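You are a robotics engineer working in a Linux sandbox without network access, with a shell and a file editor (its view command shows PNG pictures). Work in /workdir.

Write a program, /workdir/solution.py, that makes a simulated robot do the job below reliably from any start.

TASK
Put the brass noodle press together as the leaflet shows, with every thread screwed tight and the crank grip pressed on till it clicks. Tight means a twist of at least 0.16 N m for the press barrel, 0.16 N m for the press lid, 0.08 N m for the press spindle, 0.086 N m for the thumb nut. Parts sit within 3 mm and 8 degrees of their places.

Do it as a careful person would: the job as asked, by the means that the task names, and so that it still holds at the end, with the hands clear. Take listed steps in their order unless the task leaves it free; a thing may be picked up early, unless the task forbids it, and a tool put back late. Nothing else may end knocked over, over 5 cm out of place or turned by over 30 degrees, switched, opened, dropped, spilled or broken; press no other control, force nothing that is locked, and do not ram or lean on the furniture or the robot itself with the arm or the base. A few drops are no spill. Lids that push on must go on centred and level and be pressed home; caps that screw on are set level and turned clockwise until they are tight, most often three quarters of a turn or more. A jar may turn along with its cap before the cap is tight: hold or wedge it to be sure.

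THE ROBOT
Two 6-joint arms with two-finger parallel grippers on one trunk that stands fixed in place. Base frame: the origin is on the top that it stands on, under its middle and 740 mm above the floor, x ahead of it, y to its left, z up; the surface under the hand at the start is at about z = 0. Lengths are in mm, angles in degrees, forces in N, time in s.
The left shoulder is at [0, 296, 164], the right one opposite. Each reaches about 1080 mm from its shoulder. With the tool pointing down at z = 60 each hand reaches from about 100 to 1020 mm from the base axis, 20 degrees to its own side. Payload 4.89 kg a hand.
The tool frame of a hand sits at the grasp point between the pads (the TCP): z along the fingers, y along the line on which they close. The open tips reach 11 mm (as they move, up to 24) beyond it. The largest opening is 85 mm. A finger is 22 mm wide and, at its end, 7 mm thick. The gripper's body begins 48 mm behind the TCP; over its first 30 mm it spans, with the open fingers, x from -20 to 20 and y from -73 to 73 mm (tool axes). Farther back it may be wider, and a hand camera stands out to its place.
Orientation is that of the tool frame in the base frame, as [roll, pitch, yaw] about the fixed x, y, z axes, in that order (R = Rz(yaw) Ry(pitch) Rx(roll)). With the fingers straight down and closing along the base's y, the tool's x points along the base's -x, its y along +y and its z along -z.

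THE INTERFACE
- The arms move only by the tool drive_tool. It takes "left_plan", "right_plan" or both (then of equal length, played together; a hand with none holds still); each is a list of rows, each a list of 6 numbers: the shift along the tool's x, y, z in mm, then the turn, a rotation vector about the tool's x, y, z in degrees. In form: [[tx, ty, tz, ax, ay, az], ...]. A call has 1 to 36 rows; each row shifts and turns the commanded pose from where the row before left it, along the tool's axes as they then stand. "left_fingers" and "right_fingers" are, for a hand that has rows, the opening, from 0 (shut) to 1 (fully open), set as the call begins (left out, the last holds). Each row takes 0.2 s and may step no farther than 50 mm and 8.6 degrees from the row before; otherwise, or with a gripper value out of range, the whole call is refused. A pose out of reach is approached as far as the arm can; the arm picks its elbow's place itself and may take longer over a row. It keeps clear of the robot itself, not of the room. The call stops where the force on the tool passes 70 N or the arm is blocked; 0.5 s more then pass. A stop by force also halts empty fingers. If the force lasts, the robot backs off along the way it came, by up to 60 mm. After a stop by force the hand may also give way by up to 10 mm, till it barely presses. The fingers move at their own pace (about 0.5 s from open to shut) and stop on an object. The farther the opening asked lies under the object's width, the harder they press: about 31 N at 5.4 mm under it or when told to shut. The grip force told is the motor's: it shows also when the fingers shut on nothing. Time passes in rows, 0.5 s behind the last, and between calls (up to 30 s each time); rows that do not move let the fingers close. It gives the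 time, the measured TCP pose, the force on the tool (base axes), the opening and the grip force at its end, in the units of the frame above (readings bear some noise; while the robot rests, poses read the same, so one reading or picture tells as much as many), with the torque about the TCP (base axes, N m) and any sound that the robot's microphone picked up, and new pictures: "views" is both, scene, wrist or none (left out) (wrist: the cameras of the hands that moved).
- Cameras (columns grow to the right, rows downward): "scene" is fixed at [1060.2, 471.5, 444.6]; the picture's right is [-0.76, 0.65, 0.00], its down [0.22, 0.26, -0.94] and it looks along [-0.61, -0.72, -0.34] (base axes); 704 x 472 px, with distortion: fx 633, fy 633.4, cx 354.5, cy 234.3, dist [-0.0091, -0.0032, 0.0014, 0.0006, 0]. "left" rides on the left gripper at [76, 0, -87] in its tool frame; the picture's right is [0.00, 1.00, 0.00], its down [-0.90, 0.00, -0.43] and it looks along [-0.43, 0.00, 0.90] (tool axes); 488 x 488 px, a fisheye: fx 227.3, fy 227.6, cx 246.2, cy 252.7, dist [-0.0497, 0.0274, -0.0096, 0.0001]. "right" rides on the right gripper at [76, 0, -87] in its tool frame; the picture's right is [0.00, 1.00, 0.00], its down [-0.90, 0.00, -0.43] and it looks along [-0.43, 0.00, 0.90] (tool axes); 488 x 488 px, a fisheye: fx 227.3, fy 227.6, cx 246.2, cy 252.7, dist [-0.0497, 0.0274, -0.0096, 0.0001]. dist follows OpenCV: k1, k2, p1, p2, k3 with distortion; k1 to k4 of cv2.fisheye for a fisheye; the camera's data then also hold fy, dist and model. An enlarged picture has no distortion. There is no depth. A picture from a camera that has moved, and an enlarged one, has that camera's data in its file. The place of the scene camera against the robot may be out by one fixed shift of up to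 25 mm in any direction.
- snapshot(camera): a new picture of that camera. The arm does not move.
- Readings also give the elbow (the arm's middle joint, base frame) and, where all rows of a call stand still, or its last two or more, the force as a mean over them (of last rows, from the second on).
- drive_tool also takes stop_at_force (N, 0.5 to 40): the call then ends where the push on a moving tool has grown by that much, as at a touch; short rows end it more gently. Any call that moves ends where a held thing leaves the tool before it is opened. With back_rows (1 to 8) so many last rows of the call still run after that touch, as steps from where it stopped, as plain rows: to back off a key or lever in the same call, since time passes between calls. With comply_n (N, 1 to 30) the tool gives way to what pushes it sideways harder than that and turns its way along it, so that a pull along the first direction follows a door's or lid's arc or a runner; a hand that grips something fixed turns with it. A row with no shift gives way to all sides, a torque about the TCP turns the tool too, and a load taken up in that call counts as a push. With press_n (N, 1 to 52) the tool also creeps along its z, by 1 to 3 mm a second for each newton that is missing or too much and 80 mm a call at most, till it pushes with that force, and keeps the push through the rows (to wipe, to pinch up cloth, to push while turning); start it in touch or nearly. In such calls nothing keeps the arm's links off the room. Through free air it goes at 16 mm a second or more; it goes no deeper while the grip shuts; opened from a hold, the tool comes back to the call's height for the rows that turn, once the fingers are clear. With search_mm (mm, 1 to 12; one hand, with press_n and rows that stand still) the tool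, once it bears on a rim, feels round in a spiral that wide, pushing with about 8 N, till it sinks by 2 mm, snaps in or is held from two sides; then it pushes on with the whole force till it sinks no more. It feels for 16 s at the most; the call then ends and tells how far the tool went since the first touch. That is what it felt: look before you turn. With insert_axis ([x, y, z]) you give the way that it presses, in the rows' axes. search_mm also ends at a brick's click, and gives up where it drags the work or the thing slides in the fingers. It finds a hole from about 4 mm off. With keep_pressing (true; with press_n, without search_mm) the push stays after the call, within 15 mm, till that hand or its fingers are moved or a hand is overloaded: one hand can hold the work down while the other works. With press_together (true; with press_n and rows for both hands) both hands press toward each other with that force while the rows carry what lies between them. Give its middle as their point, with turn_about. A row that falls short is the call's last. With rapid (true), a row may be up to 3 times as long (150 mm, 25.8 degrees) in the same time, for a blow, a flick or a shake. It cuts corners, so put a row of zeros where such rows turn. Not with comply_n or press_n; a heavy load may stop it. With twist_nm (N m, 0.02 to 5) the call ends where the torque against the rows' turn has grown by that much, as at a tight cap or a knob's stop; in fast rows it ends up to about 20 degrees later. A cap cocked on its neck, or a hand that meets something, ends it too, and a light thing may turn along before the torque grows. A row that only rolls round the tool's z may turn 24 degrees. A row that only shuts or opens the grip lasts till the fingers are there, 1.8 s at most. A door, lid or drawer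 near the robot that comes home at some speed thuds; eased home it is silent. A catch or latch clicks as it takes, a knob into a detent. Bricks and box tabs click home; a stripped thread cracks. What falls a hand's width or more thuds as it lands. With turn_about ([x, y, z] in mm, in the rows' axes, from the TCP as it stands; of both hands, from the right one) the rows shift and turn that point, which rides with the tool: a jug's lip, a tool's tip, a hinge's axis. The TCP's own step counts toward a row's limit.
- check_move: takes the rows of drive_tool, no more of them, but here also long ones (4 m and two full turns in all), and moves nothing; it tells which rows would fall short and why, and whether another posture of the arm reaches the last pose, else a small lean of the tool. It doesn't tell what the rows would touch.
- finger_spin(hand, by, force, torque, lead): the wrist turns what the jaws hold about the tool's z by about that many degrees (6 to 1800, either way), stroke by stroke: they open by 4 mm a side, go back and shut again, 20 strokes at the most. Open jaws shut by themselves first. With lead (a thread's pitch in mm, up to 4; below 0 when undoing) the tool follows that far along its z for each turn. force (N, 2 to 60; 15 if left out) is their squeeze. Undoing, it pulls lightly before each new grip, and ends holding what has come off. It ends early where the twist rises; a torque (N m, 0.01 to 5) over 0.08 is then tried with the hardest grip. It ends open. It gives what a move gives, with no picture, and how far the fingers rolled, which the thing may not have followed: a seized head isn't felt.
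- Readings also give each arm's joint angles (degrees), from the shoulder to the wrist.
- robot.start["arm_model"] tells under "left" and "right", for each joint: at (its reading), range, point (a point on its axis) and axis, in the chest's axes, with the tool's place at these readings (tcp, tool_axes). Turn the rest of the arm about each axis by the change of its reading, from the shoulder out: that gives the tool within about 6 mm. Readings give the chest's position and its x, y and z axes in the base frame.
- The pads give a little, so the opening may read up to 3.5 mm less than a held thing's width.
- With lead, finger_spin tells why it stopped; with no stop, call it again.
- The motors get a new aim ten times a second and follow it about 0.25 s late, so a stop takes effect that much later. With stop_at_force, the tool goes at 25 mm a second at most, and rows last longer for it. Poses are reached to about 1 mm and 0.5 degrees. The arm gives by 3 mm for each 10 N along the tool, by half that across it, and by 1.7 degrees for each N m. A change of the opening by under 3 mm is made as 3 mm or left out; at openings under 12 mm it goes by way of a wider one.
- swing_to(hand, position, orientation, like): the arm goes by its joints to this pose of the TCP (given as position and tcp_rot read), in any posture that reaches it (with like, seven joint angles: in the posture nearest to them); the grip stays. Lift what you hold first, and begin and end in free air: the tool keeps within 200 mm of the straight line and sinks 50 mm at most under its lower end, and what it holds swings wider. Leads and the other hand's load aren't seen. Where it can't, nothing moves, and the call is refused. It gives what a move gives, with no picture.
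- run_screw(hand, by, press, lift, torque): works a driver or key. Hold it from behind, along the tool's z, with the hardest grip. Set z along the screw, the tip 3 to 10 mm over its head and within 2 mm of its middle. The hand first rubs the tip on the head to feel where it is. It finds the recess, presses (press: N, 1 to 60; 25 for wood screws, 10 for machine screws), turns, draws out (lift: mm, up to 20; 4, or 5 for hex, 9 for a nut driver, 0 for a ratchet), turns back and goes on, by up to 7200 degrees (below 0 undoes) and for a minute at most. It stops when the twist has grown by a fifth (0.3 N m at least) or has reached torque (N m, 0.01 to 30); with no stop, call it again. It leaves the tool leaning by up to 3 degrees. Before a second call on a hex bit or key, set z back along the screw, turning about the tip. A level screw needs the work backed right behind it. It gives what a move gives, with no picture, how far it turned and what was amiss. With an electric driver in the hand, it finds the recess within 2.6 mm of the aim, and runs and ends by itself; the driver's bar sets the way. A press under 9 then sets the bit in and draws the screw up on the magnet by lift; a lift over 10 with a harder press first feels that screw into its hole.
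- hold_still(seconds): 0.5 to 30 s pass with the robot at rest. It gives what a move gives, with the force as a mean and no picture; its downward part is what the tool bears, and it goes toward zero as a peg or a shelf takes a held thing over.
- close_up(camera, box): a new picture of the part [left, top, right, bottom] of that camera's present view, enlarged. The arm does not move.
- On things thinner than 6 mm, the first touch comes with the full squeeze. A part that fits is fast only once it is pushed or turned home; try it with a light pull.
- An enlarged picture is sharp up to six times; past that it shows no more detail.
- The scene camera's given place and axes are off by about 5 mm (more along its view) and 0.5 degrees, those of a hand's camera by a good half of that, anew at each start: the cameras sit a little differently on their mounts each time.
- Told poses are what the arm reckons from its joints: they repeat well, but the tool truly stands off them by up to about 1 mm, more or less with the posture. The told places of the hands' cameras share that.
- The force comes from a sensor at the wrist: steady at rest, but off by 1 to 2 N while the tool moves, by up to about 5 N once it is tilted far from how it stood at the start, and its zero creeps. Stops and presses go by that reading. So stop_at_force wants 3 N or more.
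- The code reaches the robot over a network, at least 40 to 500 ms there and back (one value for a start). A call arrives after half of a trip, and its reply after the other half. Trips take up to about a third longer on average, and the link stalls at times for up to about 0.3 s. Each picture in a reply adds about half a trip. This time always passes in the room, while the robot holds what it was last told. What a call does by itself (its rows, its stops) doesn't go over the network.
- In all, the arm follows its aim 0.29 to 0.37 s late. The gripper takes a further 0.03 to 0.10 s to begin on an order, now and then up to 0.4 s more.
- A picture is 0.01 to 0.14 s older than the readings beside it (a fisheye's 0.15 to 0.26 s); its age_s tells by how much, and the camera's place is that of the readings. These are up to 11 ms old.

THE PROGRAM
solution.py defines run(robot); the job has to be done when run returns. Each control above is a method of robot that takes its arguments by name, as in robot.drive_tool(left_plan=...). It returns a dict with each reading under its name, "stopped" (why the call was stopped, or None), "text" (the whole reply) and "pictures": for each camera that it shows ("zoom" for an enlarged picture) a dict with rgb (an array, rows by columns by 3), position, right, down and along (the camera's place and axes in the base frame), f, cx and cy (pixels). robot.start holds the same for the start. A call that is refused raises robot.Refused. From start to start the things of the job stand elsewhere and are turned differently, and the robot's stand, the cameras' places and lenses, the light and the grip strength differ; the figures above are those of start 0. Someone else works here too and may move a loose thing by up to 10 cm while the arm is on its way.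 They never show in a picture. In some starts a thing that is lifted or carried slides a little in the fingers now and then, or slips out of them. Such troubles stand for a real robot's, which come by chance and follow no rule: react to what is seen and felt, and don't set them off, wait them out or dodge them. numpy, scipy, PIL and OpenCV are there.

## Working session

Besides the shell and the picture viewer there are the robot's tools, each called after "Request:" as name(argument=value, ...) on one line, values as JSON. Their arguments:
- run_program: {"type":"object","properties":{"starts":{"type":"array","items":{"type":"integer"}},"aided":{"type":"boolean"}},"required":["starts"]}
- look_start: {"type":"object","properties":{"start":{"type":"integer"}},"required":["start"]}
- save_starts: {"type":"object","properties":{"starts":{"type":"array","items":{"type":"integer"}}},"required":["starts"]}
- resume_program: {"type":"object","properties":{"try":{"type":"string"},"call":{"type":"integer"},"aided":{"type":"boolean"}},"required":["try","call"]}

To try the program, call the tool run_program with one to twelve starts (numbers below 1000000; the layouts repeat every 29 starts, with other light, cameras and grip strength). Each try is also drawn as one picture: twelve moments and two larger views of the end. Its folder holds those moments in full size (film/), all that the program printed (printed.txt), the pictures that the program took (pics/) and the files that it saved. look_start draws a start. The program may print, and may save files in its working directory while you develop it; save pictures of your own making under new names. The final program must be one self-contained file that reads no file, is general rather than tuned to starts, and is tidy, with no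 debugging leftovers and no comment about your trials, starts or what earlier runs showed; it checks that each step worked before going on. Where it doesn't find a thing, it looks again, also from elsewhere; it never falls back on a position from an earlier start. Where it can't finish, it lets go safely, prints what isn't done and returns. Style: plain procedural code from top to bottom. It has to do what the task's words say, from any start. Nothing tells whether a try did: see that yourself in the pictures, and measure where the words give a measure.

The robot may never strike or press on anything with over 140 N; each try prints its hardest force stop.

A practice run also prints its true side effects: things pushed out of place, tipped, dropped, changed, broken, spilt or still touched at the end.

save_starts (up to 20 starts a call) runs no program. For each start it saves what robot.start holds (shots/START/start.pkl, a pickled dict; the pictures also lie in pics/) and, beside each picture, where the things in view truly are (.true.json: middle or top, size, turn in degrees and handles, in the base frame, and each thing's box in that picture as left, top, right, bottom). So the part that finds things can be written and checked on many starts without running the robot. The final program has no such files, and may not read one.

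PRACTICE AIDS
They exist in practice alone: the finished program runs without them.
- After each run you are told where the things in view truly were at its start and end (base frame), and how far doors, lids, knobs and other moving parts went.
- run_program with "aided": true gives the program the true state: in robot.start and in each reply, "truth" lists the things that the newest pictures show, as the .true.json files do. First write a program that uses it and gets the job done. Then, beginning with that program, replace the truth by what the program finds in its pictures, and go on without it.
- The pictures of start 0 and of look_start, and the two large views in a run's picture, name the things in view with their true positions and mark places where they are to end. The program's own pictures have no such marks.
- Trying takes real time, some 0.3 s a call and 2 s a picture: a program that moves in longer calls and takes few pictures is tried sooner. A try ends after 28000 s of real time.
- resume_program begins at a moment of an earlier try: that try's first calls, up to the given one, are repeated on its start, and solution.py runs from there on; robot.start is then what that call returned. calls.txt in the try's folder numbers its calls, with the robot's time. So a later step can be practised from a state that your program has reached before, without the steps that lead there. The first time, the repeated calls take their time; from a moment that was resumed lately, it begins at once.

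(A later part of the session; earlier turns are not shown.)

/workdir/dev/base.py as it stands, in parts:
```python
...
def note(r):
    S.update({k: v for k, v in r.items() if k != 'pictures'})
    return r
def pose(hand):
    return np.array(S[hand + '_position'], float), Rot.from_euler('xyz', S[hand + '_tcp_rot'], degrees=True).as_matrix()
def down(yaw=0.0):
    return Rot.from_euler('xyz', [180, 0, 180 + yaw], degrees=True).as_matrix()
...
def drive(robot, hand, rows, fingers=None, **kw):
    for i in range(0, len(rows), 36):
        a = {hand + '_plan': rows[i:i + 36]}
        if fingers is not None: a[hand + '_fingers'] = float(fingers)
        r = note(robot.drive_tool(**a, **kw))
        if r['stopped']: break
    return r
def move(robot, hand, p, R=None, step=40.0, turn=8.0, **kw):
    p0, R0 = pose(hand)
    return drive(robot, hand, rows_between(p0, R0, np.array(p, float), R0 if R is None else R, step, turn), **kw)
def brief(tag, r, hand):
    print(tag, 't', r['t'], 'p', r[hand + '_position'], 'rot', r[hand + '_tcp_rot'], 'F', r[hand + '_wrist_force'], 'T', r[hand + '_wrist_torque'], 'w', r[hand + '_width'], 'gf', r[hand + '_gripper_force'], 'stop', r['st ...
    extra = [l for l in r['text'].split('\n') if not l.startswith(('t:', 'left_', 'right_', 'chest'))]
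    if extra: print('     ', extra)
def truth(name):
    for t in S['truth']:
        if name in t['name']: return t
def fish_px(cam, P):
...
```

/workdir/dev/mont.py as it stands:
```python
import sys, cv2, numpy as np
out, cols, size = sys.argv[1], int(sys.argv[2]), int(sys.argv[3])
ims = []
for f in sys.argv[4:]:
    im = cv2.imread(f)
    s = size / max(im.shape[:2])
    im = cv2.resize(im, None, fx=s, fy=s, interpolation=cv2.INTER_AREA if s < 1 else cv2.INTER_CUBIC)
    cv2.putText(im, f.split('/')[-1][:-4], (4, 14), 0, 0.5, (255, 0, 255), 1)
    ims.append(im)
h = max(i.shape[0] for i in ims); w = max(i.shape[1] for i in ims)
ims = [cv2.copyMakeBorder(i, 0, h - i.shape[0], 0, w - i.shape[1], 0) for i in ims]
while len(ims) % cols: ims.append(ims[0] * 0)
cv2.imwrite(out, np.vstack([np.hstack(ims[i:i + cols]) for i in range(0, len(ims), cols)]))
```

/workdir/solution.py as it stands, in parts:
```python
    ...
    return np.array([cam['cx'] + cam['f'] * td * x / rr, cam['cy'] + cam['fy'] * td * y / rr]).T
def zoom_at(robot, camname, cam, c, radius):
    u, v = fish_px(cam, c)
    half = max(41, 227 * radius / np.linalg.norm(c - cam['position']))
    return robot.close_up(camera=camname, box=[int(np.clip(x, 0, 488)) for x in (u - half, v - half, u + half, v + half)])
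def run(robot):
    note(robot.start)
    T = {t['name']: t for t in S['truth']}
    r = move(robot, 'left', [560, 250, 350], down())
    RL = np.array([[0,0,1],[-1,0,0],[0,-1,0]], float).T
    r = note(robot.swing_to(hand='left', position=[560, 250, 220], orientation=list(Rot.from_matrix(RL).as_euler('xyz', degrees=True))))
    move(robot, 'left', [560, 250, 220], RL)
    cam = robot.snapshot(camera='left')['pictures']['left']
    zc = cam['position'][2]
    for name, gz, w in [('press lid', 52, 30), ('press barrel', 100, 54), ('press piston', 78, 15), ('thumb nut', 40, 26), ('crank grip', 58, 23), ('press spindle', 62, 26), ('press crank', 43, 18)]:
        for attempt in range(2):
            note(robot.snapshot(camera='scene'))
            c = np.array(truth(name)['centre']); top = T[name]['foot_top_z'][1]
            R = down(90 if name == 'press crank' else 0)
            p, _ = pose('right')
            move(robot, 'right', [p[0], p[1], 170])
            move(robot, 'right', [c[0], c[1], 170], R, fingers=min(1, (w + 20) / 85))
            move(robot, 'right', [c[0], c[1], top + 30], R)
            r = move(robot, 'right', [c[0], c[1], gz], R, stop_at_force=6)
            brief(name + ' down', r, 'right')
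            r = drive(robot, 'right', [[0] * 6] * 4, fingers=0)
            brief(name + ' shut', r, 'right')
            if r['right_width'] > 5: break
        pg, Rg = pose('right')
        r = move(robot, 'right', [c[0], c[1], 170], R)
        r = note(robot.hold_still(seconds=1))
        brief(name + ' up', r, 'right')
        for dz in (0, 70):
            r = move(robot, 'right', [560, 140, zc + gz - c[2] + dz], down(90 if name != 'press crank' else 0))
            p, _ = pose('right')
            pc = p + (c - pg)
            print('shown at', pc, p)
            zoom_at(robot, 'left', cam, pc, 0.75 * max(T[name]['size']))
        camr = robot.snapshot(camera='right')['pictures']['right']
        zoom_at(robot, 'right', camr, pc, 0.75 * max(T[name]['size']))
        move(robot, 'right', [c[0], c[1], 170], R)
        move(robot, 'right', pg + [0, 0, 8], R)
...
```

View /workdir/tmp/a.png

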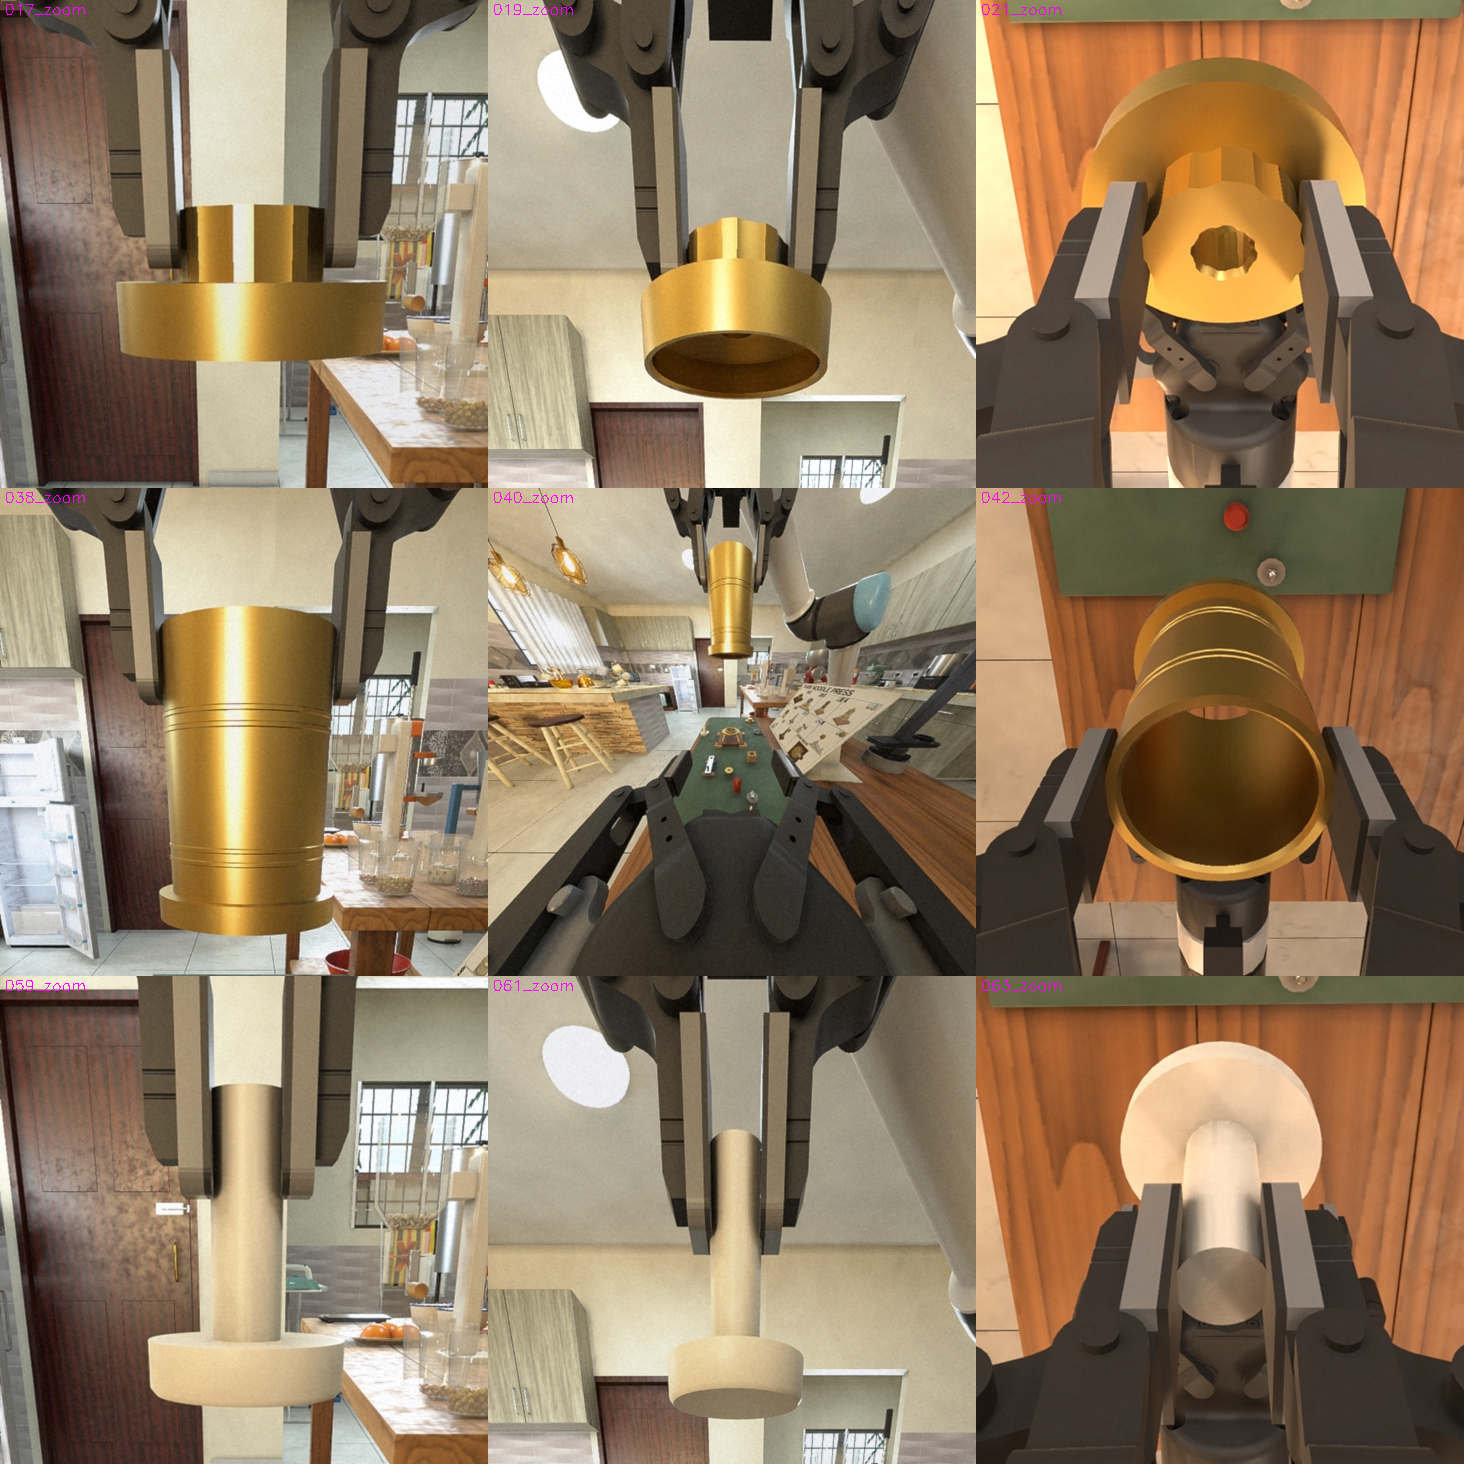

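View /workdir/tmp/b.png

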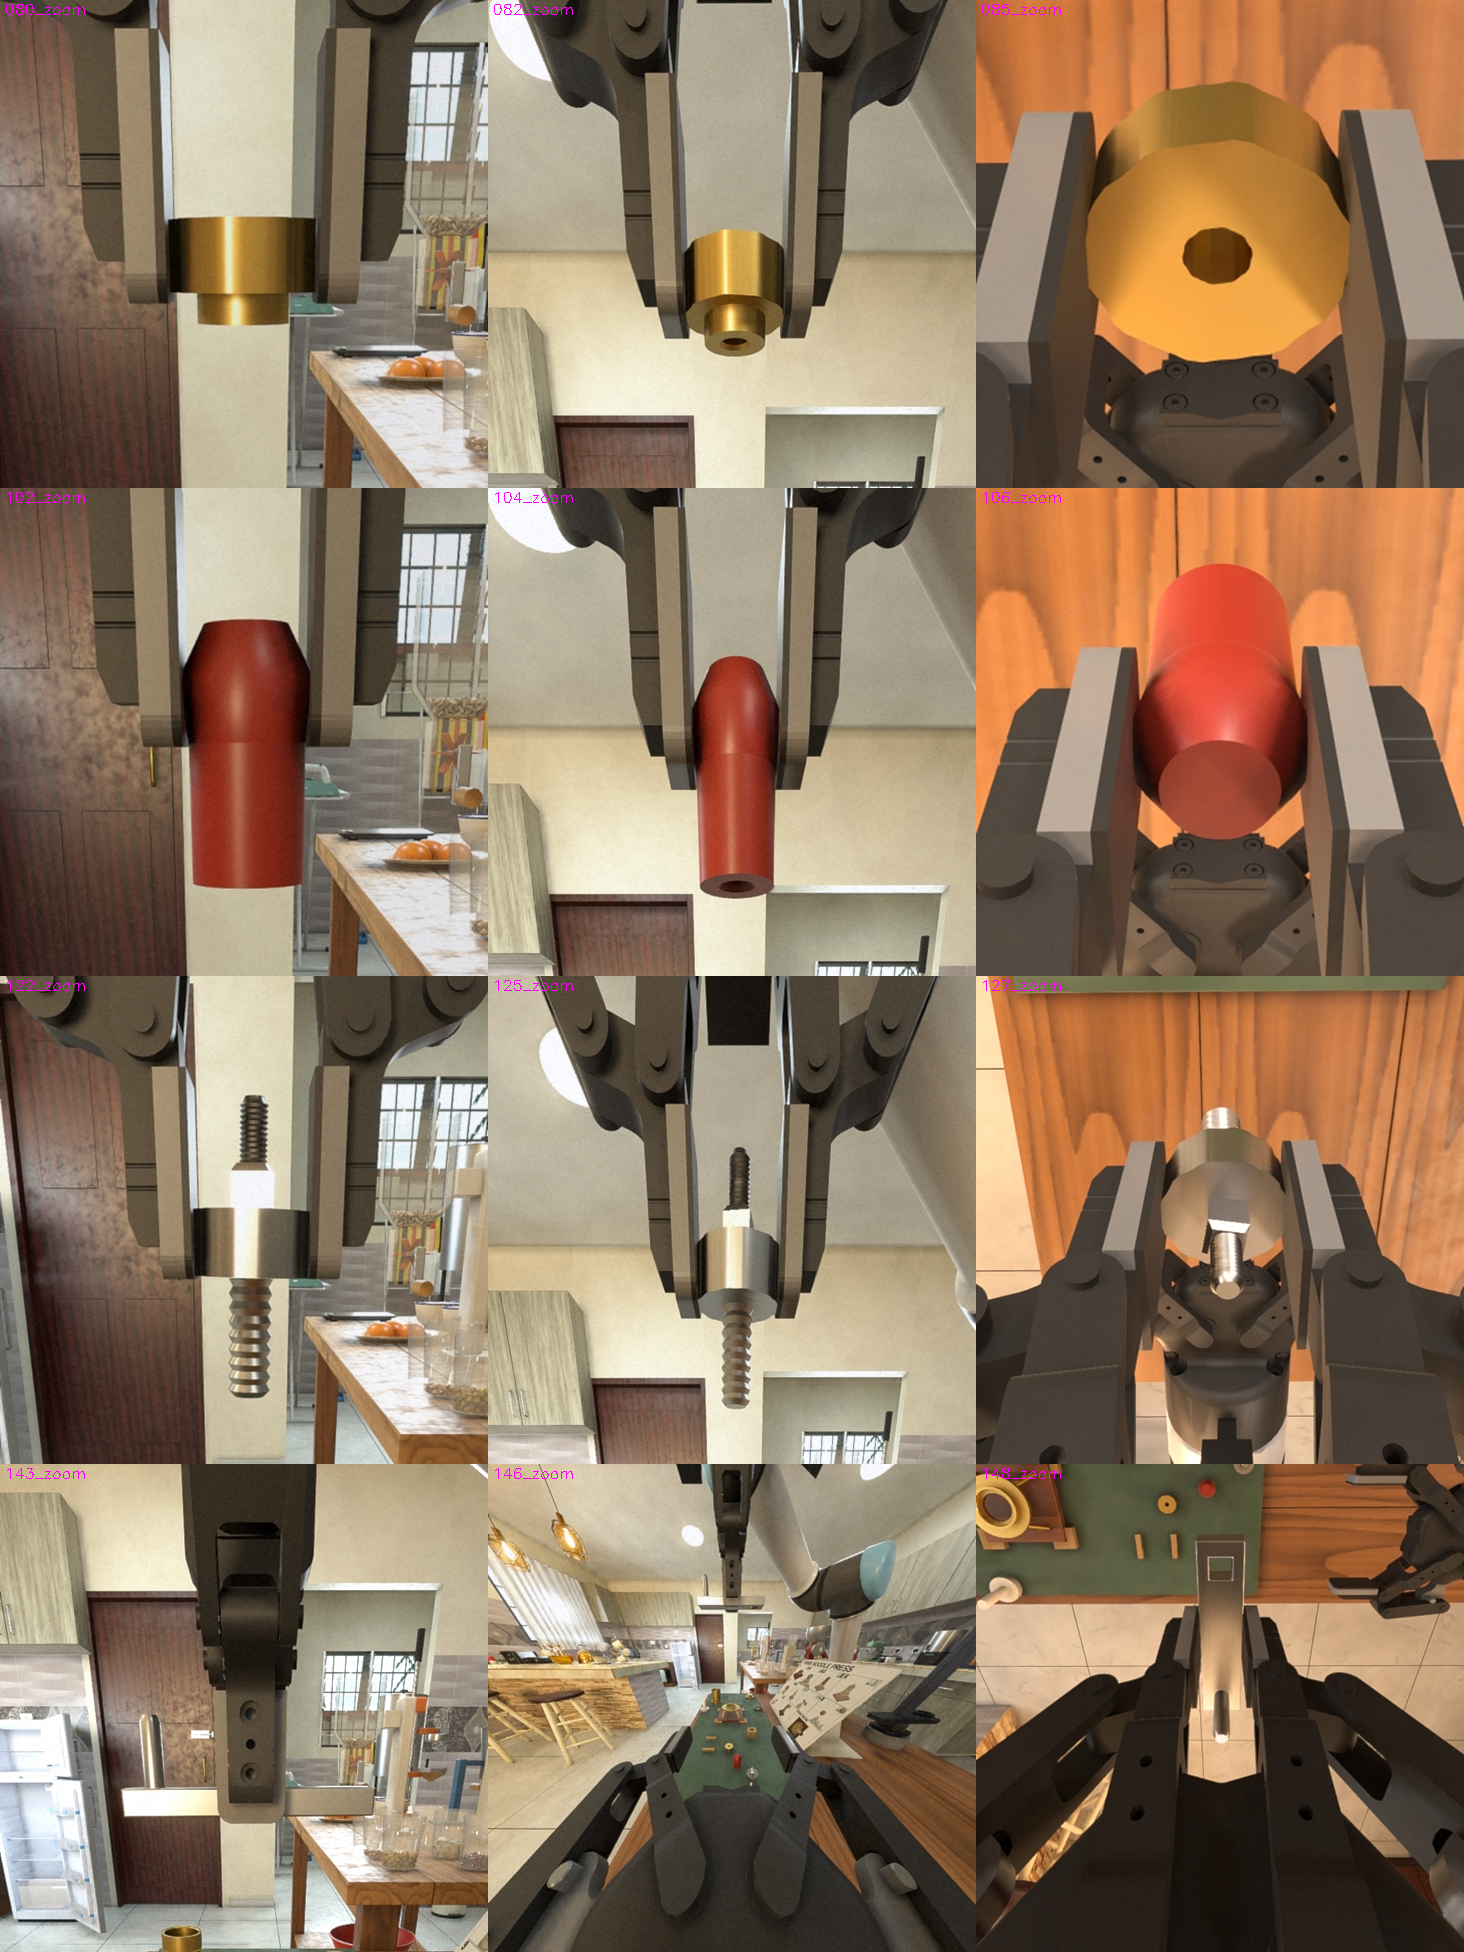

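```bash
cd /workdir; python3 - <<'EOF'
s=open('dev/base.py').read()
s=s.replace("""'gf', r[hand + '_gripper_force'], 'stop', r['stopped'])""","""'gf', r[hand + '_gripper_force'], 'j6', r[hand + '_joint angles'][6])""")
s=s.replace("""if not l.startswith(('t:', 'left_', 'right_', 'chest'))]""","""if not l.startswith(('t:', 'left_', 'right_', 'chest')) and 'joints allow' not in l]""")
s+='''
def zoom_at(robot, camname, cam, c, radius):
    u, v = fish_px(cam, c)
    half = max(41, 227 * radius / np.linalg.norm(c - cam['position']))
    return robot.close_up(camera=camname, box=[int(np.clip(x, 0, 488)) for x in (u - half, v - half, u + half, v + half)])
def scene_zoom(robot, c, radius):
    cam = robot.start['pictures'].get('scene') or robot.snapshot(camera='scene')['pictures']['scene']
    d = np.array(c) - cam['position']
    z = d @ cam['along']
    u, v = cam['cx'] + cam['f'] * (d @ cam['right']) / z, cam['cy'] + cam['f'] * (d @ cam['down']) / z
    h = cam['f'] * radius / z
    return note(robot.close_up(camera='scene', box=[int(np.clip(u - 1.5 * h, 0, 704)), int(np.clip(v - h, 0, 472)), int(np.clip(u + 1.5 * h, 0, 704)), int(np.clip(v + h, 0, 472))]))
def tip(w):
    return float(np.interp(w, [0, 10, 25, 40, 55, 70, 85], [24, 24.2, 23.8, 22.4, 19.8, 16.2, 10.9]))
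def show_truth(*names):
    for n in names:
        t = truth(n)
        print('   TRUE', t and (t['name'], t['centre'], t['yaw'], t['tilt'], t['foot_top_z']))
def aided_pick(robot, name, tipz, w, yaw=0, hand='right', hi=170):
    for attempt in range(2):
        note(robot.snapshot(camera='scene'))
        t = truth(name); c = np.array(t['centre']); foot, top = t['foot_top_z']
        R = down(yaw)
        p, _ = pose(hand)
        move(robot, hand, [p[0], p[1], max(hi, p[2])])
        move(robot, hand, [c[0], c[1], max(hi, p[2])], R, fingers=min(1, (w + 20) / 85))
        move(robot, hand, [c[0], c[1], top + 30], R)
        r = move(robot, hand, [c[0], c[1], foot + tipz + tip(w)], R, stop_at_force=6)
        r = drive(robot, hand, [[0] * 6] * 4, fingers=0)
        brief(name + ' shut', r, hand)
        if r[hand + '_width'] > 5: break
    pg, Rg = pose(hand)
    move(robot, hand, [c[0], c[1], hi], R)
    return pg - [c[0], c[1], foot]
def aided_set(robot, name, off, xy, z0, z1, yaw=0, hand='right', force=4):
    p, _ = pose(hand)
    move(robot, hand, [xy[0] + off[0], xy[1] + off[1], p[2]], down(yaw))
    move(robot, hand, np.r_[xy, z0] + off, down(yaw))
    r = move(robot, hand, np.r_[xy, z0] + off, down(yaw))
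    brief(name + ' over', r, hand)
    r = move(robot, hand, np.r_[xy, z1] + off, down(yaw), step=1.5, stop_at_force=force)
    brief(name + ' touch', r, hand)
    print('   foot at', pose(hand)[0] - off)
'''
open('dev/base.py','w').write(s)
EOF
cat > dev/e3.py <<'EOF'
def run(robot):
    note(robot.start)
    move(robot, 'left', [500, 350, 350], down())
    A = np.array([565., -160.])
    off = aided_pick(robot, 'die', 8, 46)
    aided_set(robot, 'die', off, A, 74, 56)
    scene_zoom(robot, [565, -160, 75], 45); show_truth('die', 'stand')
    drive(robot, 'right', [[0] * 6] * 3, fingers=56 / 85)
    move(robot, 'right', pose('right')[0] + [0, 0, 70])
    scene_zoom(robot, [565, -160, 75], 45); show_truth('die', 'stand')
    off = aided_pick(robot, 'barrel', 62, 54, hi=210)
    aided_set(robot, 'barrel', off, A, 86, 56)
    scene_zoom(robot, [565, -160, 75], 45); show_truth('barrel', 'stand')
    for i in range(4):
        r = note(robot.finger_spin(hand='right', by=360, force=25, torque=0.22, lead=2))
        brief('spin', r, 'right')
        scene_zoom(robot, [565, -160, 75], 45); show_truth('barrel', 'stand')
EOF
cat dev/base.py dev/e3.py > solution.py
```

```text
(no output)
```

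Request:
run_program(starts=[0], aided=true)

```text
start 0: the program ran to its end; ended at 141 s after 36 calls; force stops 0; side effects: none; picture: runs/007_start0/film.png
truly, at the start (base frame, mm): noodle die middle [415.0, -226.0, 20.0], turned -76.0 degrees; press piston middle [708.0, -222.0, 42.0], turned -47.0 degrees; press crank middle [635.0, 31.0, 36.0], turned 90.0 degrees; press barrel middle [657.0, -334.0, 55.0], turned 30.0 degrees; press lid middle [436.0, -407.0, 26.0], turned -44.0 degrees; press spindle middle [513.0, 168.0, 42.0], turned -100.0 degrees; thumb nut middle [569.0, 61.0, 20.0], turned -164.0 degrees; crank grip middle [545.0, 120.0, 32.0], turned 90.0 degrees; press stand middle [565.0, -160.0, 40.0], turned 90.0 degrees; tambi press leaflet middle [235.0, -130.0, 133.0], turned 86.0 degrees; tambi press work board middle [555.0, -160.0, 20.0], turned 90.0 degrees; maize cup middle [280.0, -680.0, 168.0], turned -90.0 degrees
truly, at the end (base frame, mm): noodle die middle [565.0, -160.0, 70.0], turned -76.0 degrees; press piston middle [708.0, -222.0, 42.0], turned -47.0 degrees; press crank middle [635.0, 31.0, 36.0], turned 90.0 degrees; press barrel middle [565.0, -160.0, 105.0], turned -144.0 degrees; press lid middle [436.0, -407.0, 26.0], turned -44.0 degrees; press spindle middle [513.0, 168.0, 42.0], turned -100.0 degrees; thumb nut middle [569.0, 61.0, 20.0], turned -164.0 degrees; crank grip middle [545.0, 120.0, 32.0], turned 90.0 degrees; press stand middle [565.0, -160.0, 40.0], turned 90.0 degrees; tambi press work board middle [555.0, -160.0, 20.0], turned 90.0 degrees; tambi press leaflet middle [235.0, -130.0, 133.0], turned 86.0 degrees
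ine, as far along as the tool got"]
   foot at [ 565.2 -160.2   61.9]
   TRUE ('noodle die', [565.0, -160.0, 70.0], -77.0, 0, [62.0, 78.0])
   TRUE ('press stand', [565.0, -160.0, 40.0], 90.0, 0, [12.0, 68.0])
   TRUE ('noodle die', [565.0, -160.0, 70.0], -77.0, 0, [62.0, 78.0])
   TRUE ('press stand', [565.0, -160.0, 40.0], 90.0, 0, [12.0, 68.0])
barrel shut t 31.2 p [656.3, -333.4, 94.7] rot [179.7, -0.1, 180.0] F [-0.3, -1.2, 2.3] T [0.07, 0.01, 0.0] w 53.5 gf 31.0 j6 -4.7
barrel over t 36.8 p [564.4, -159.3, 168.2] rot [179.9, 0.1, 180.0] F [-0.4, -0.2, -2.8] T [0.05, -0.06, -0.01] w 53.5 gf 30.6 j6 13.7
barrel touch t 40.4 p [564.4, -160.0, 150.0] rot [179.8, 0.1, -180.0] F [-0.1, -1.1, -2.0] T [0.04, -0.02, 0.0] w 53.2 gf 30.4 j6 13.6
      ["stopped in row 15 (right hand): the force on the tool changed by as much as was asked; the commanded pose now lies on the row's line, as far along as the tool got"]
   foot at [ 565.1 -160.6   67.3]
   TRUE ('press barrel', [565.0, -160.0, 110.0], 31.0, 0, [67.0, 152.0])
   TRUE ('press stand', [565.0, -160.0, 40.0], 90.0, 0, [12.0, 68.0])
spin t 70.6 p [565.2, -160.0, 147.8] rot [-179.9, 0.0, -179.9] F [0.2, -0.1, -0.3] T [0.03, 0.04, -0.01] w 67.9 gf 0.1 j6 13.5
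      ['fingers rolled: 360.0', 'strokes: 4']
   TRUE ('press barrel', [565.0, -160.0, 108.0], 31.0, 0, [65.0, 150.0])
   TRUE ('press stand', [565.0, -160.0, 40.0], 90.0, 0, [12.0, 68.0])
spin t 101.1 p [564.3, -159.7, 145.7] rot [-179.9, -0.1, -179.8] F [0.5, 0.3, -0.5] T [-0.04, 0.07, -0.01] w 67.9 gf 0.1 j6 13.5
      ['fingers rolled: 360.0', 'strokes: 4']
   TRUE ('press barrel', [564.0, -160.0, 106.0], 32.0, 0, [63.0, 148.0])
   TRUE ('press stand', [564.0, -160.0, 40.0], 90.0, 0, [12.0, 68.0])
spin t 128.2 p [563.9, -160.0, 145.0] rot [-179.7, -0.3, 164.2] F [-0.2, 0.2, -0.2] T [-0.02, -0.02, -0.01] w 67.5 gf 0.0 j6 29.5
      ['fingers rolled: 164.0', 'strokes: 4', 'stopped: the twist at the wrist rose to the torque asked for']
   TRUE ('press barrel', [565.0, -160.0, 105.0], -141.0, 0, [62.0, 147.0])
   TRUE ('press stand', [565.0, -160.0, 40.0], 90.0, 0, [12.0, 68.0])
spin t 140.8 p [564.6, -160.3, 145.2] rot [-179.7, -0.3, 161.4] F [-0.3, 0.7, -0.9] T [-0.1, -0.03, 0.0] w 67.5 gf 0.1 j6 32.2
      ['fingers rolled: 0.0', 'strokes: 2', 'stopped: the twist at the wrist rose to the torque asked for']
   TRUE ('press barrel', [565.0, -160.0, 105.0], -144.0, 0, [62.0, 147.0])
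   TRUE ('press stand', [565.0, -160.0, 40.0], 90.0, 0, [12.0, 68.0])
```

```bash
cd /workdir; d=$(ls -d runs/* | tail -1); echo $d; cut -c1-400 $d/printed.txt; tail -12 $d/calls.txt; python3 dev/mont.py tmp/a.png 3 560 $d/pics/*zoom.png
```

```text
runs/007_start0
die shut t 10.8 p [415.3, -225.5, 41.5] rot [180.0, 0.1, -180.0] F [0.0, -0.1, 0.3] T [0.0, 0.0, 0.0] w 45.1 gf 30.4 j6 9.4
die over t 16.5 p [565.2, -160.1, 103.2] rot [179.6, -0.3, 180.0] F [-0.4, -0.2, -1.0] T [0.05, -0.06, 0.0] w 45.1 gf 30.6 j6 13.4
die touch t 19.3 p [565.5, -159.7, 91.4] rot [180.0, 0.1, -180.0] F [0.3, 0.0, 0.9] T [-0.02, 0.04, 0.01] w 45.1 gf 30.8 j6 13.6
      ["stopped in row 11 (right hand): the force on the tool changed by as much as was asked; the commanded pose now lies on the row's line, as far along as the tool got"]
   foot at [ 565.2 -160.2   61.9]
   TRUE ('noodle die', [565.0, -160.0, 70.0], -77.0, 0, [62.0, 78.0])
   TRUE ('press stand', [565.0, -160.0, 40.0], 90.0, 0, [12.0, 68.0])
   TRUE ('noodle die', [565.0, -160.0, 70.0], -77.0, 0, [62.0, 78.0])
   TRUE ('press stand', [565.0, -160.0, 40.0], 90.0, 0, [12.0, 68.0])
barrel shut t 31.2 p [656.3, -333.4, 94.7] rot [179.7, -0.1, 180.0] F [-0.3, -1.2, 2.3] T [0.07, 0.01, 0.0] w 53.5 gf 31.0 j6 -4.7
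barrel over t 36.8 p [564.4, -159.3, 168.2] rot [179.9, 0.1, 180.0] F [-0.4, -0.2, -2.8] T [0.05, -0.06, -0.01] w 53.5 gf 30.6 j6 13.7
barrel touch t 40.4 p [564.4, -160.0, 150.0] rot [179.8, 0.1, -180.0] F [-0.1, -1.1, -2.0] T [0.04, -0.02, 0.0] w 53.2 gf 30.4 j6 13.6
      ["stopped in row 15 (right hand): the force on the tool changed by as much as was asked; the commanded pose now lies on the row's line, as far along as the tool got"]
   foot at [ 565.1 -160.6   67.3]
   TRUE ('press barrel', [565.0, -160.0, 110.0], 31.0, 0, [67.0, 152.0])
   TRUE ('press stand', [565.0, -160.0, 40.0], 90.0, 0, [12.0, 68.0])
spin t 70.6 p [565.2, -160.0, 147.8] rot [-179.9, 0.0, -179.9] F [0.2, -0.1, -0.3] T [0.03, 0.04, -0.01] w 67.9 gf 0.1 j6 13.5
      ['fingers rolled: 360.0', 'strokes: 4']
   TRUE ('press barrel', [565.0, -160.0, 108.0], 31.0, 0, [65.0, 150.0])
   TRUE ('press stand', [565.0, -160.0, 40.0], 90.0, 0, [12.0, 68.0])
spin t 101.1 p [564.3, -159.7, 145.7] rot [-179.9, -0.1, -179.8] F [0.5, 0.3, -0.5] T [-0.04, 0.07, -0.01] w 67.9 gf 0.1 j6 13.5
      ['fingers rolled: 360.0', 'strokes: 4']
   TRUE ('press barrel', [564.0, -160.0, 106.0], 32.0, 0, [63.0, 148.0])
   TRUE ('press stand', [564.0, -160.0, 40.0], 90.0, 0, [12.0, 68.0])
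spin t 128.2 p [563.9, -160.0, 145.0] rot [-179.7, -0.3, 164.2] F [-0.2, 0.2, -0.2] T [-0.02, -0.02, -0.01] w 67.5 gf 0.0 j6 29.5
      ['fingers rolled: 164.0', 'strokes: 4', 'stopped: the twist at the wrist rose to the torque asked for']
   TRUE ('press barrel', [565.0, -160.0, 105.0], -141.0, 0, [62.0, 147.0])
   TRUE ('press stand', [565.0, -160.0, 40.0], 90.0, 0, [12.0, 68.0])
spin t 140.8 p [564.6, -160.3, 145.2] rot [-179.7, -0.3, 161.4] F [-0.3, 0.7, -0.9] T [-0.1, -0.03, 0.0] w 67.5 gf 0.1 j6 32.2
      ['fingers rolled: 0.0', 'strokes: 2', 'stopped: the twist at the wrist rose to the torque asked for']
   TRUE ('press barrel', [565.0, -160.0, 105.0], -144.0, 0, [62.0, 147.0])
   TRUE ('press stand', [565.0, -160.0, 40.0], 90.0, 0, [12.0, 68.0])
25 35.8 s drive_tool
26 36.8 s drive_tool
27 40.4 s drive_tool
28 40.5 s close_up
29 70.6 s finger_spin
30 70.7 s close_up
31 101.1 s finger_spin
32 101.2 s close_up
33 128.2 s finger_spin
34 128.4 s close_up
35 140.8 s finger_spin
36 140.9 s close_up
```

View /workdir/tmp/a.png

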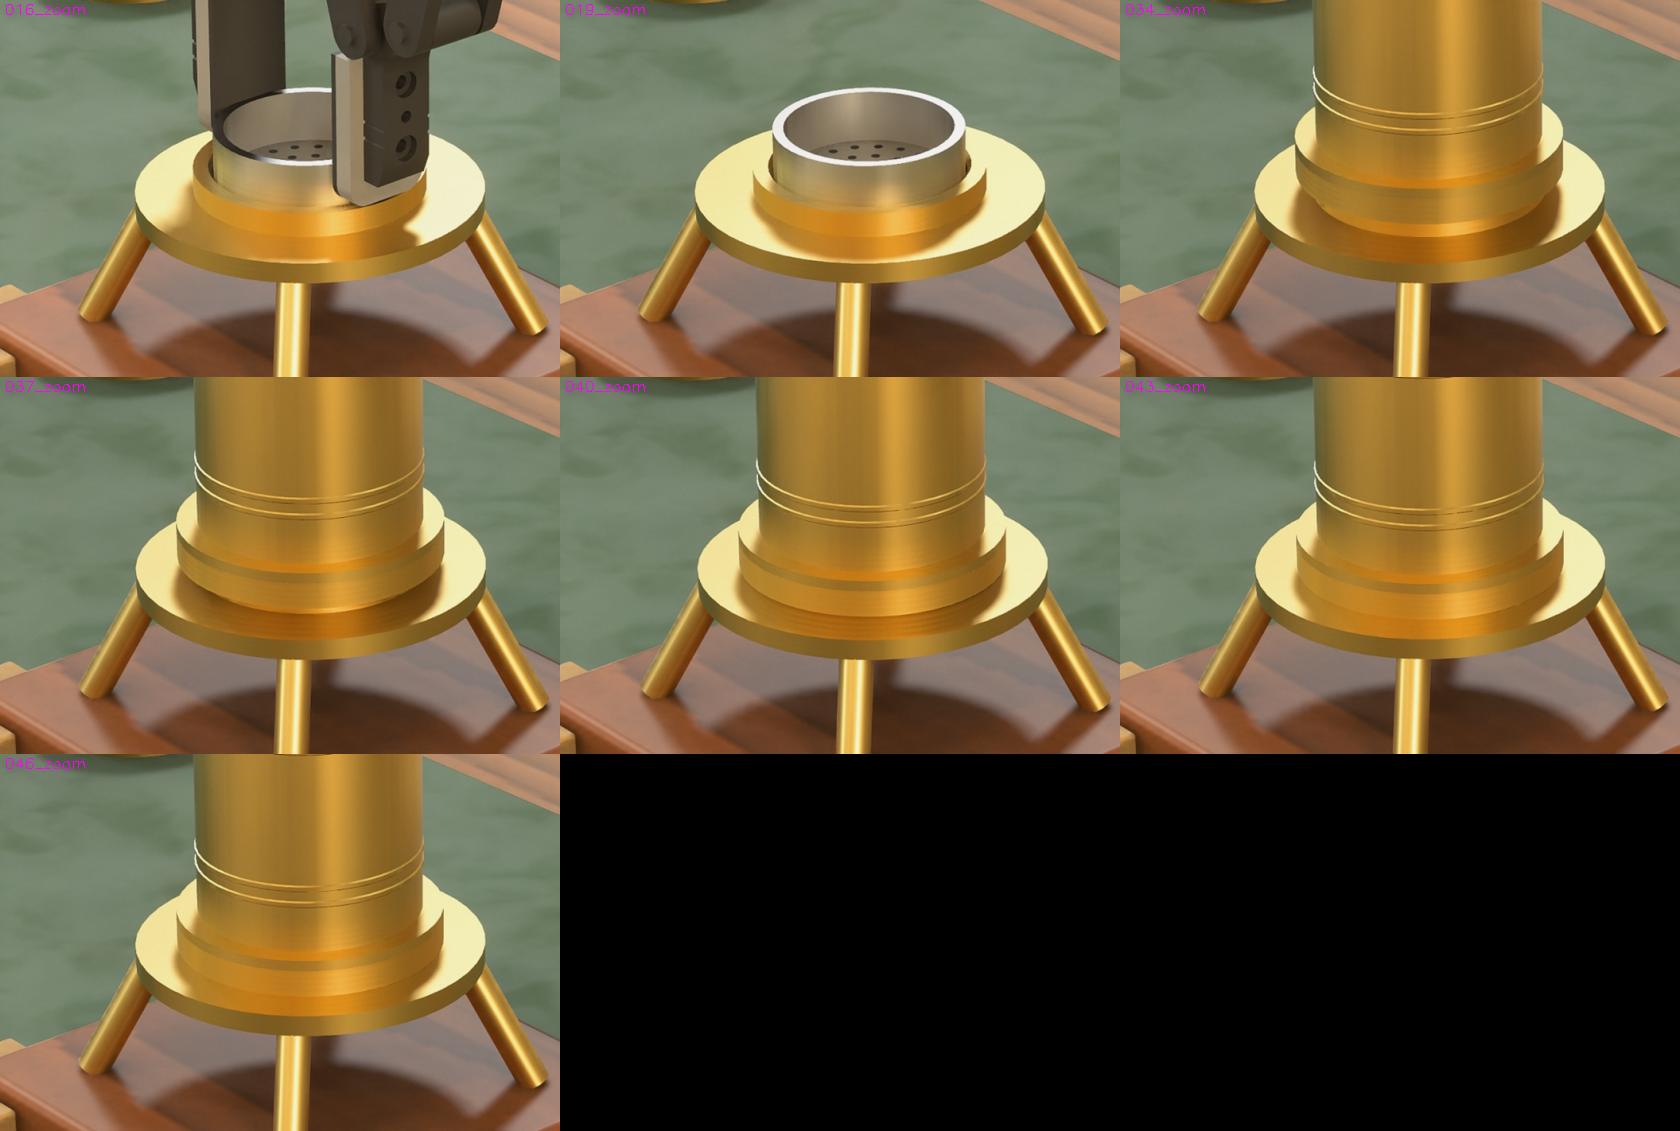

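```bash
cd /workdir; cat >> dev/base.py <<'EOF'
def strokes(robot, name, w, pitch, n, twist, hand='right', deg=240, zoom=None):
    for i in range(n):
        k = int(deg / 24)
        r = drive(robot, hand, [[0, 0, pitch * 24 / 360, 0, 0, 24]] * k, fingers=0, twist_nm=twist)
        brief('stroke', r, hand)
        note(robot.snapshot(camera='scene')) if zoom is None else scene_zoom(robot, zoom, 45)
        show_truth(name)
        if r['stopped']: return
        drive(robot, hand, [[0] * 6], fingers=(w + 8) / 85)
        drive(robot, hand, [[0, 0, 0, 0, 0, -24]] * k)
        r = drive(robot, hand, [[0] * 6], fingers=0)
        brief('regrip', r, hand)
EOF
cat > dev/e4.py <<'EOF'
def run(robot):
    note(robot.start)
    A = np.array([565., -160.])
    move(robot, 'right', pose('right')[0] + [0, 0, 70])
    off = aided_pick(robot, 'piston', 50, 16, hi=240)
    aided_set(robot, 'piston', off, A, 152, 70)
    scene_zoom(robot, [565, -160, 150], 45); show_truth('piston', 'stand')
    drive(robot, 'right', [[0] * 6] * 3, fingers=21 / 85)
    move(robot, 'right', pose('right')[0] + [0, 0, 50])
    scene_zoom(robot, [565, -160, 150], 45); show_truth('piston', 'stand')
    cam = robot.snapshot(camera='right')['pictures']['right']
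    zoom_at(robot, 'right', cam, np.array([565, -160, 147]), 45)
    off = aided_pick(robot, 'lid', 17, 32, hi=220)
    aided_set(robot, 'lid', off, A, 152, 130, yaw=120)
    scene_zoom(robot, [565, -160, 150], 45); show_truth('lid', 'stand')
    strokes(robot, 'lid', 32, 2, 6, 0.1, zoom=[565, -160, 150])
    r = note(robot.hold_still(seconds=0.5)); brief('hold', r, 'right')
    for i in range(3):
        r = drive(robot, 'right', [[0, 0, 0, 0, 0, 1]] + [[0] * 6] * 2)
        brief('creep', r, 'right')
    scene_zoom(robot, [565, -160, 150], 45); show_truth('lid', 'barrel', 'stand')
EOF
cat dev/base.py dev/e4.py > solution.py
```

```text
(no output)
```

Request:
resume_program(try="007_start0", call=36, aided=true)

```text
start 0: the program ran to its end; ended at 234 s after 67 calls; force stops 0; side effects: press lid is still touched; picture: runs/008_start0/film.png
truly, at the start (base frame, mm): noodle die middle [415.0, -226.0, 20.0], turned -76.0 degrees; press piston middle [708.0, -222.0, 42.0], turned -47.0 degrees; press crank middle [635.0, 31.0, 36.0], turned 90.0 degrees; press barrel middle [657.0, -334.0, 55.0], turned 30.0 degrees; press lid middle [436.0, -407.0, 26.0], turned -44.0 degrees; press spindle middle [513.0, 168.0, 42.0], turned -100.0 degrees; thumb nut middle [569.0, 61.0, 20.0], turned -164.0 degrees; crank grip middle [545.0, 120.0, 32.0], turned 90.0 degrees; press stand middle [565.0, -160.0, 40.0], turned 90.0 degrees; tambi press leaflet middle [235.0, -130.0, 133.0], turned 86.0 degrees; tambi press work board middle [555.0, -160.0, 20.0], turned 90.0 degrees; maize cup middle [280.0, -680.0, 168.0], turned -90.0 degrees
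truly, at the end (base frame, mm): noodle die middle [565.0, -160.0, 70.0], turned -76.0 degrees; press piston middle [566.0, -160.0, 108.0], turned -46.0 degrees; press crank middle [635.0, 31.0, 36.0], turned 90.0 degrees; press barrel middle [565.0, -160.0, 105.0], turned -147.0 degrees; press lid middle [565.0, -160.0, 151.0], turned 76.0 degrees; press spindle middle [513.0, 168.0, 42.0], turned -100.0 degrees; thumb nut middle [569.0, 61.0, 20.0], turned -164.0 degrees; crank grip middle [545.0, 120.0, 32.0], turned 90.0 degrees; press stand middle [565.0, -160.0, 40.0], turned 90.0 degrees; tambi press work board middle [555.0, -160.0, 20.0], turned 90.0 degrees; tambi press leaflet middle [235.0, -130.0, 133.0], turned 86.0 degrees
5.0, -160.0, 158.0], 77.0, 0, [143.0, 172.0])
   TRUE ('press stand', [565.0, -160.0, 40.0], 90.0, 0, [12.0, 68.0])
stroke t 193.3 p [564.6, -160.4, 182.4] rot [-179.8, 0.1, 60.0] F [-2.9, -2.5, -3.3] T [-0.12, 0.18, 0.04] w 30.4 gf 28.1 j6 133.5
   TRUE ('press lid', [565.0, -160.0, 156.0], -157.0, 0, [142.0, 170.0])
regrip t 199.9 p [565.0, -159.9, 182.8] rot [179.9, 0.2, -60.0] F [-1.6, -1.3, -0.3] T [0.06, 0.01, -0.02] w 31.5 gf 30.8 j6 -106.5
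stroke t 202.7 p [564.8, -160.0, 181.4] rot [180.0, 0.2, 60.1] F [-0.2, -0.1, 0.0] T [0.01, 0.01, 0.02] w 31.5 gf 30.4 j6 133.6
   TRUE ('press lid', [565.0, -160.0, 155.0], -37.0, 0, [141.0, 169.0])
regrip t 208.4 p [565.0, -160.4, 182.2] rot [-179.8, 0.0, -59.9] F [-1.0, -0.6, 0.3] T [0.0, -0.05, -0.02] w 31.5 gf 30.9 j6 -106.5
stroke t 211.2 p [565.7, -159.4, 180.7] rot [-179.8, 0.0, 59.6] F [-2.2, 1.3, 0.3] T [0.09, -0.01, 0.02] w 31.5 gf 30.7 j6 133.9
   TRUE ('press lid', [565.0, -160.0, 153.0], 83.0, 0, [139.0, 168.0])
regrip t 216.8 p [565.3, -159.7, 180.6] rot [-180.0, 0.1, -60.2] F [-2.6, -1.3, 0.7] T [0.0, 0.02, -0.01] w 30.4 gf 30.8 j6 -106.2
stroke t 219.7 p [565.0, -160.0, 179.4] rot [-180.0, 0.1, 59.9] F [-0.5, 0.1, -0.4] T [0.0, -0.02, 0.02] w 30.4 gf 31.1 j6 133.7
   TRUE ('press lid', [565.0, -160.0, 152.0], -157.0, 0, [138.0, 166.0])
regrip t 225.3 p [565.1, -160.0, 179.7] rot [-179.8, 0.0, -60.2] F [-0.6, 0.6, 0.5] T [-0.11, 0.01, -0.03] w 31.5 gf 30.3 j6 -106.3
stroke t 227.7 p [564.9, -159.9, 179.0] rot [-179.9, 0.0, -174.9] F [-0.2, -1.0, -1.1] T [0.15, -0.03, -0.29] w 30.4 gf 30.7 j6 8.6
      ['stopped in row 7 (right hand): the torque grew by the amount asked; the commanded pose is now the measured one']
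   TRUE ('press lid', [565.0, -160.0, 151.0], 78.0, 0, [137.0, 165.0])
hold t 229.2 p [564.9, -159.9, 179.0] rot [-179.9, 0.0, -173.6] F [0.9, -0.4, -0.3] T [0.05, 0.13, -0.3] w 30.4 gf 30.6 j6 7.3
creep t 230.6 p [564.9, -159.9, 179.0] rot [-179.9, 0.0, -173.7] F [0.7, -0.2, -0.1] T [-0.01, 0.1, 0.19] w 30.4 gf 30.6 j6 7.4
creep t 232.1 p [564.9, -159.9, 179.0] rot [-179.9, 0.0, -174.8] F [0.7, -0.1, -0.4] T [-0.01, 0.11, 0.24] w 30.4 gf 30.7 j6 8.5
creep t 233.5 p [564.9, -159.9, 179.0] rot [-179.9, 0.0, -175.7] F [0.0, -0.1, 0.0] T [0.0, -0.01, 0.27] w 30.4 gf 30.3 j6 9.3
   TRUE ('press lid', [565.0, -160.0, 151.0], 76.0, 0, [137.0, 165.0])
   TRUE ('press barrel', [565.0, -160.0, 105.0], -147.0, 0, [62.0, 147.0])
   TRUE ('press stand', [565.0, -160.0, 40.0], 90.0, 0, [12.0, 68.0])
```

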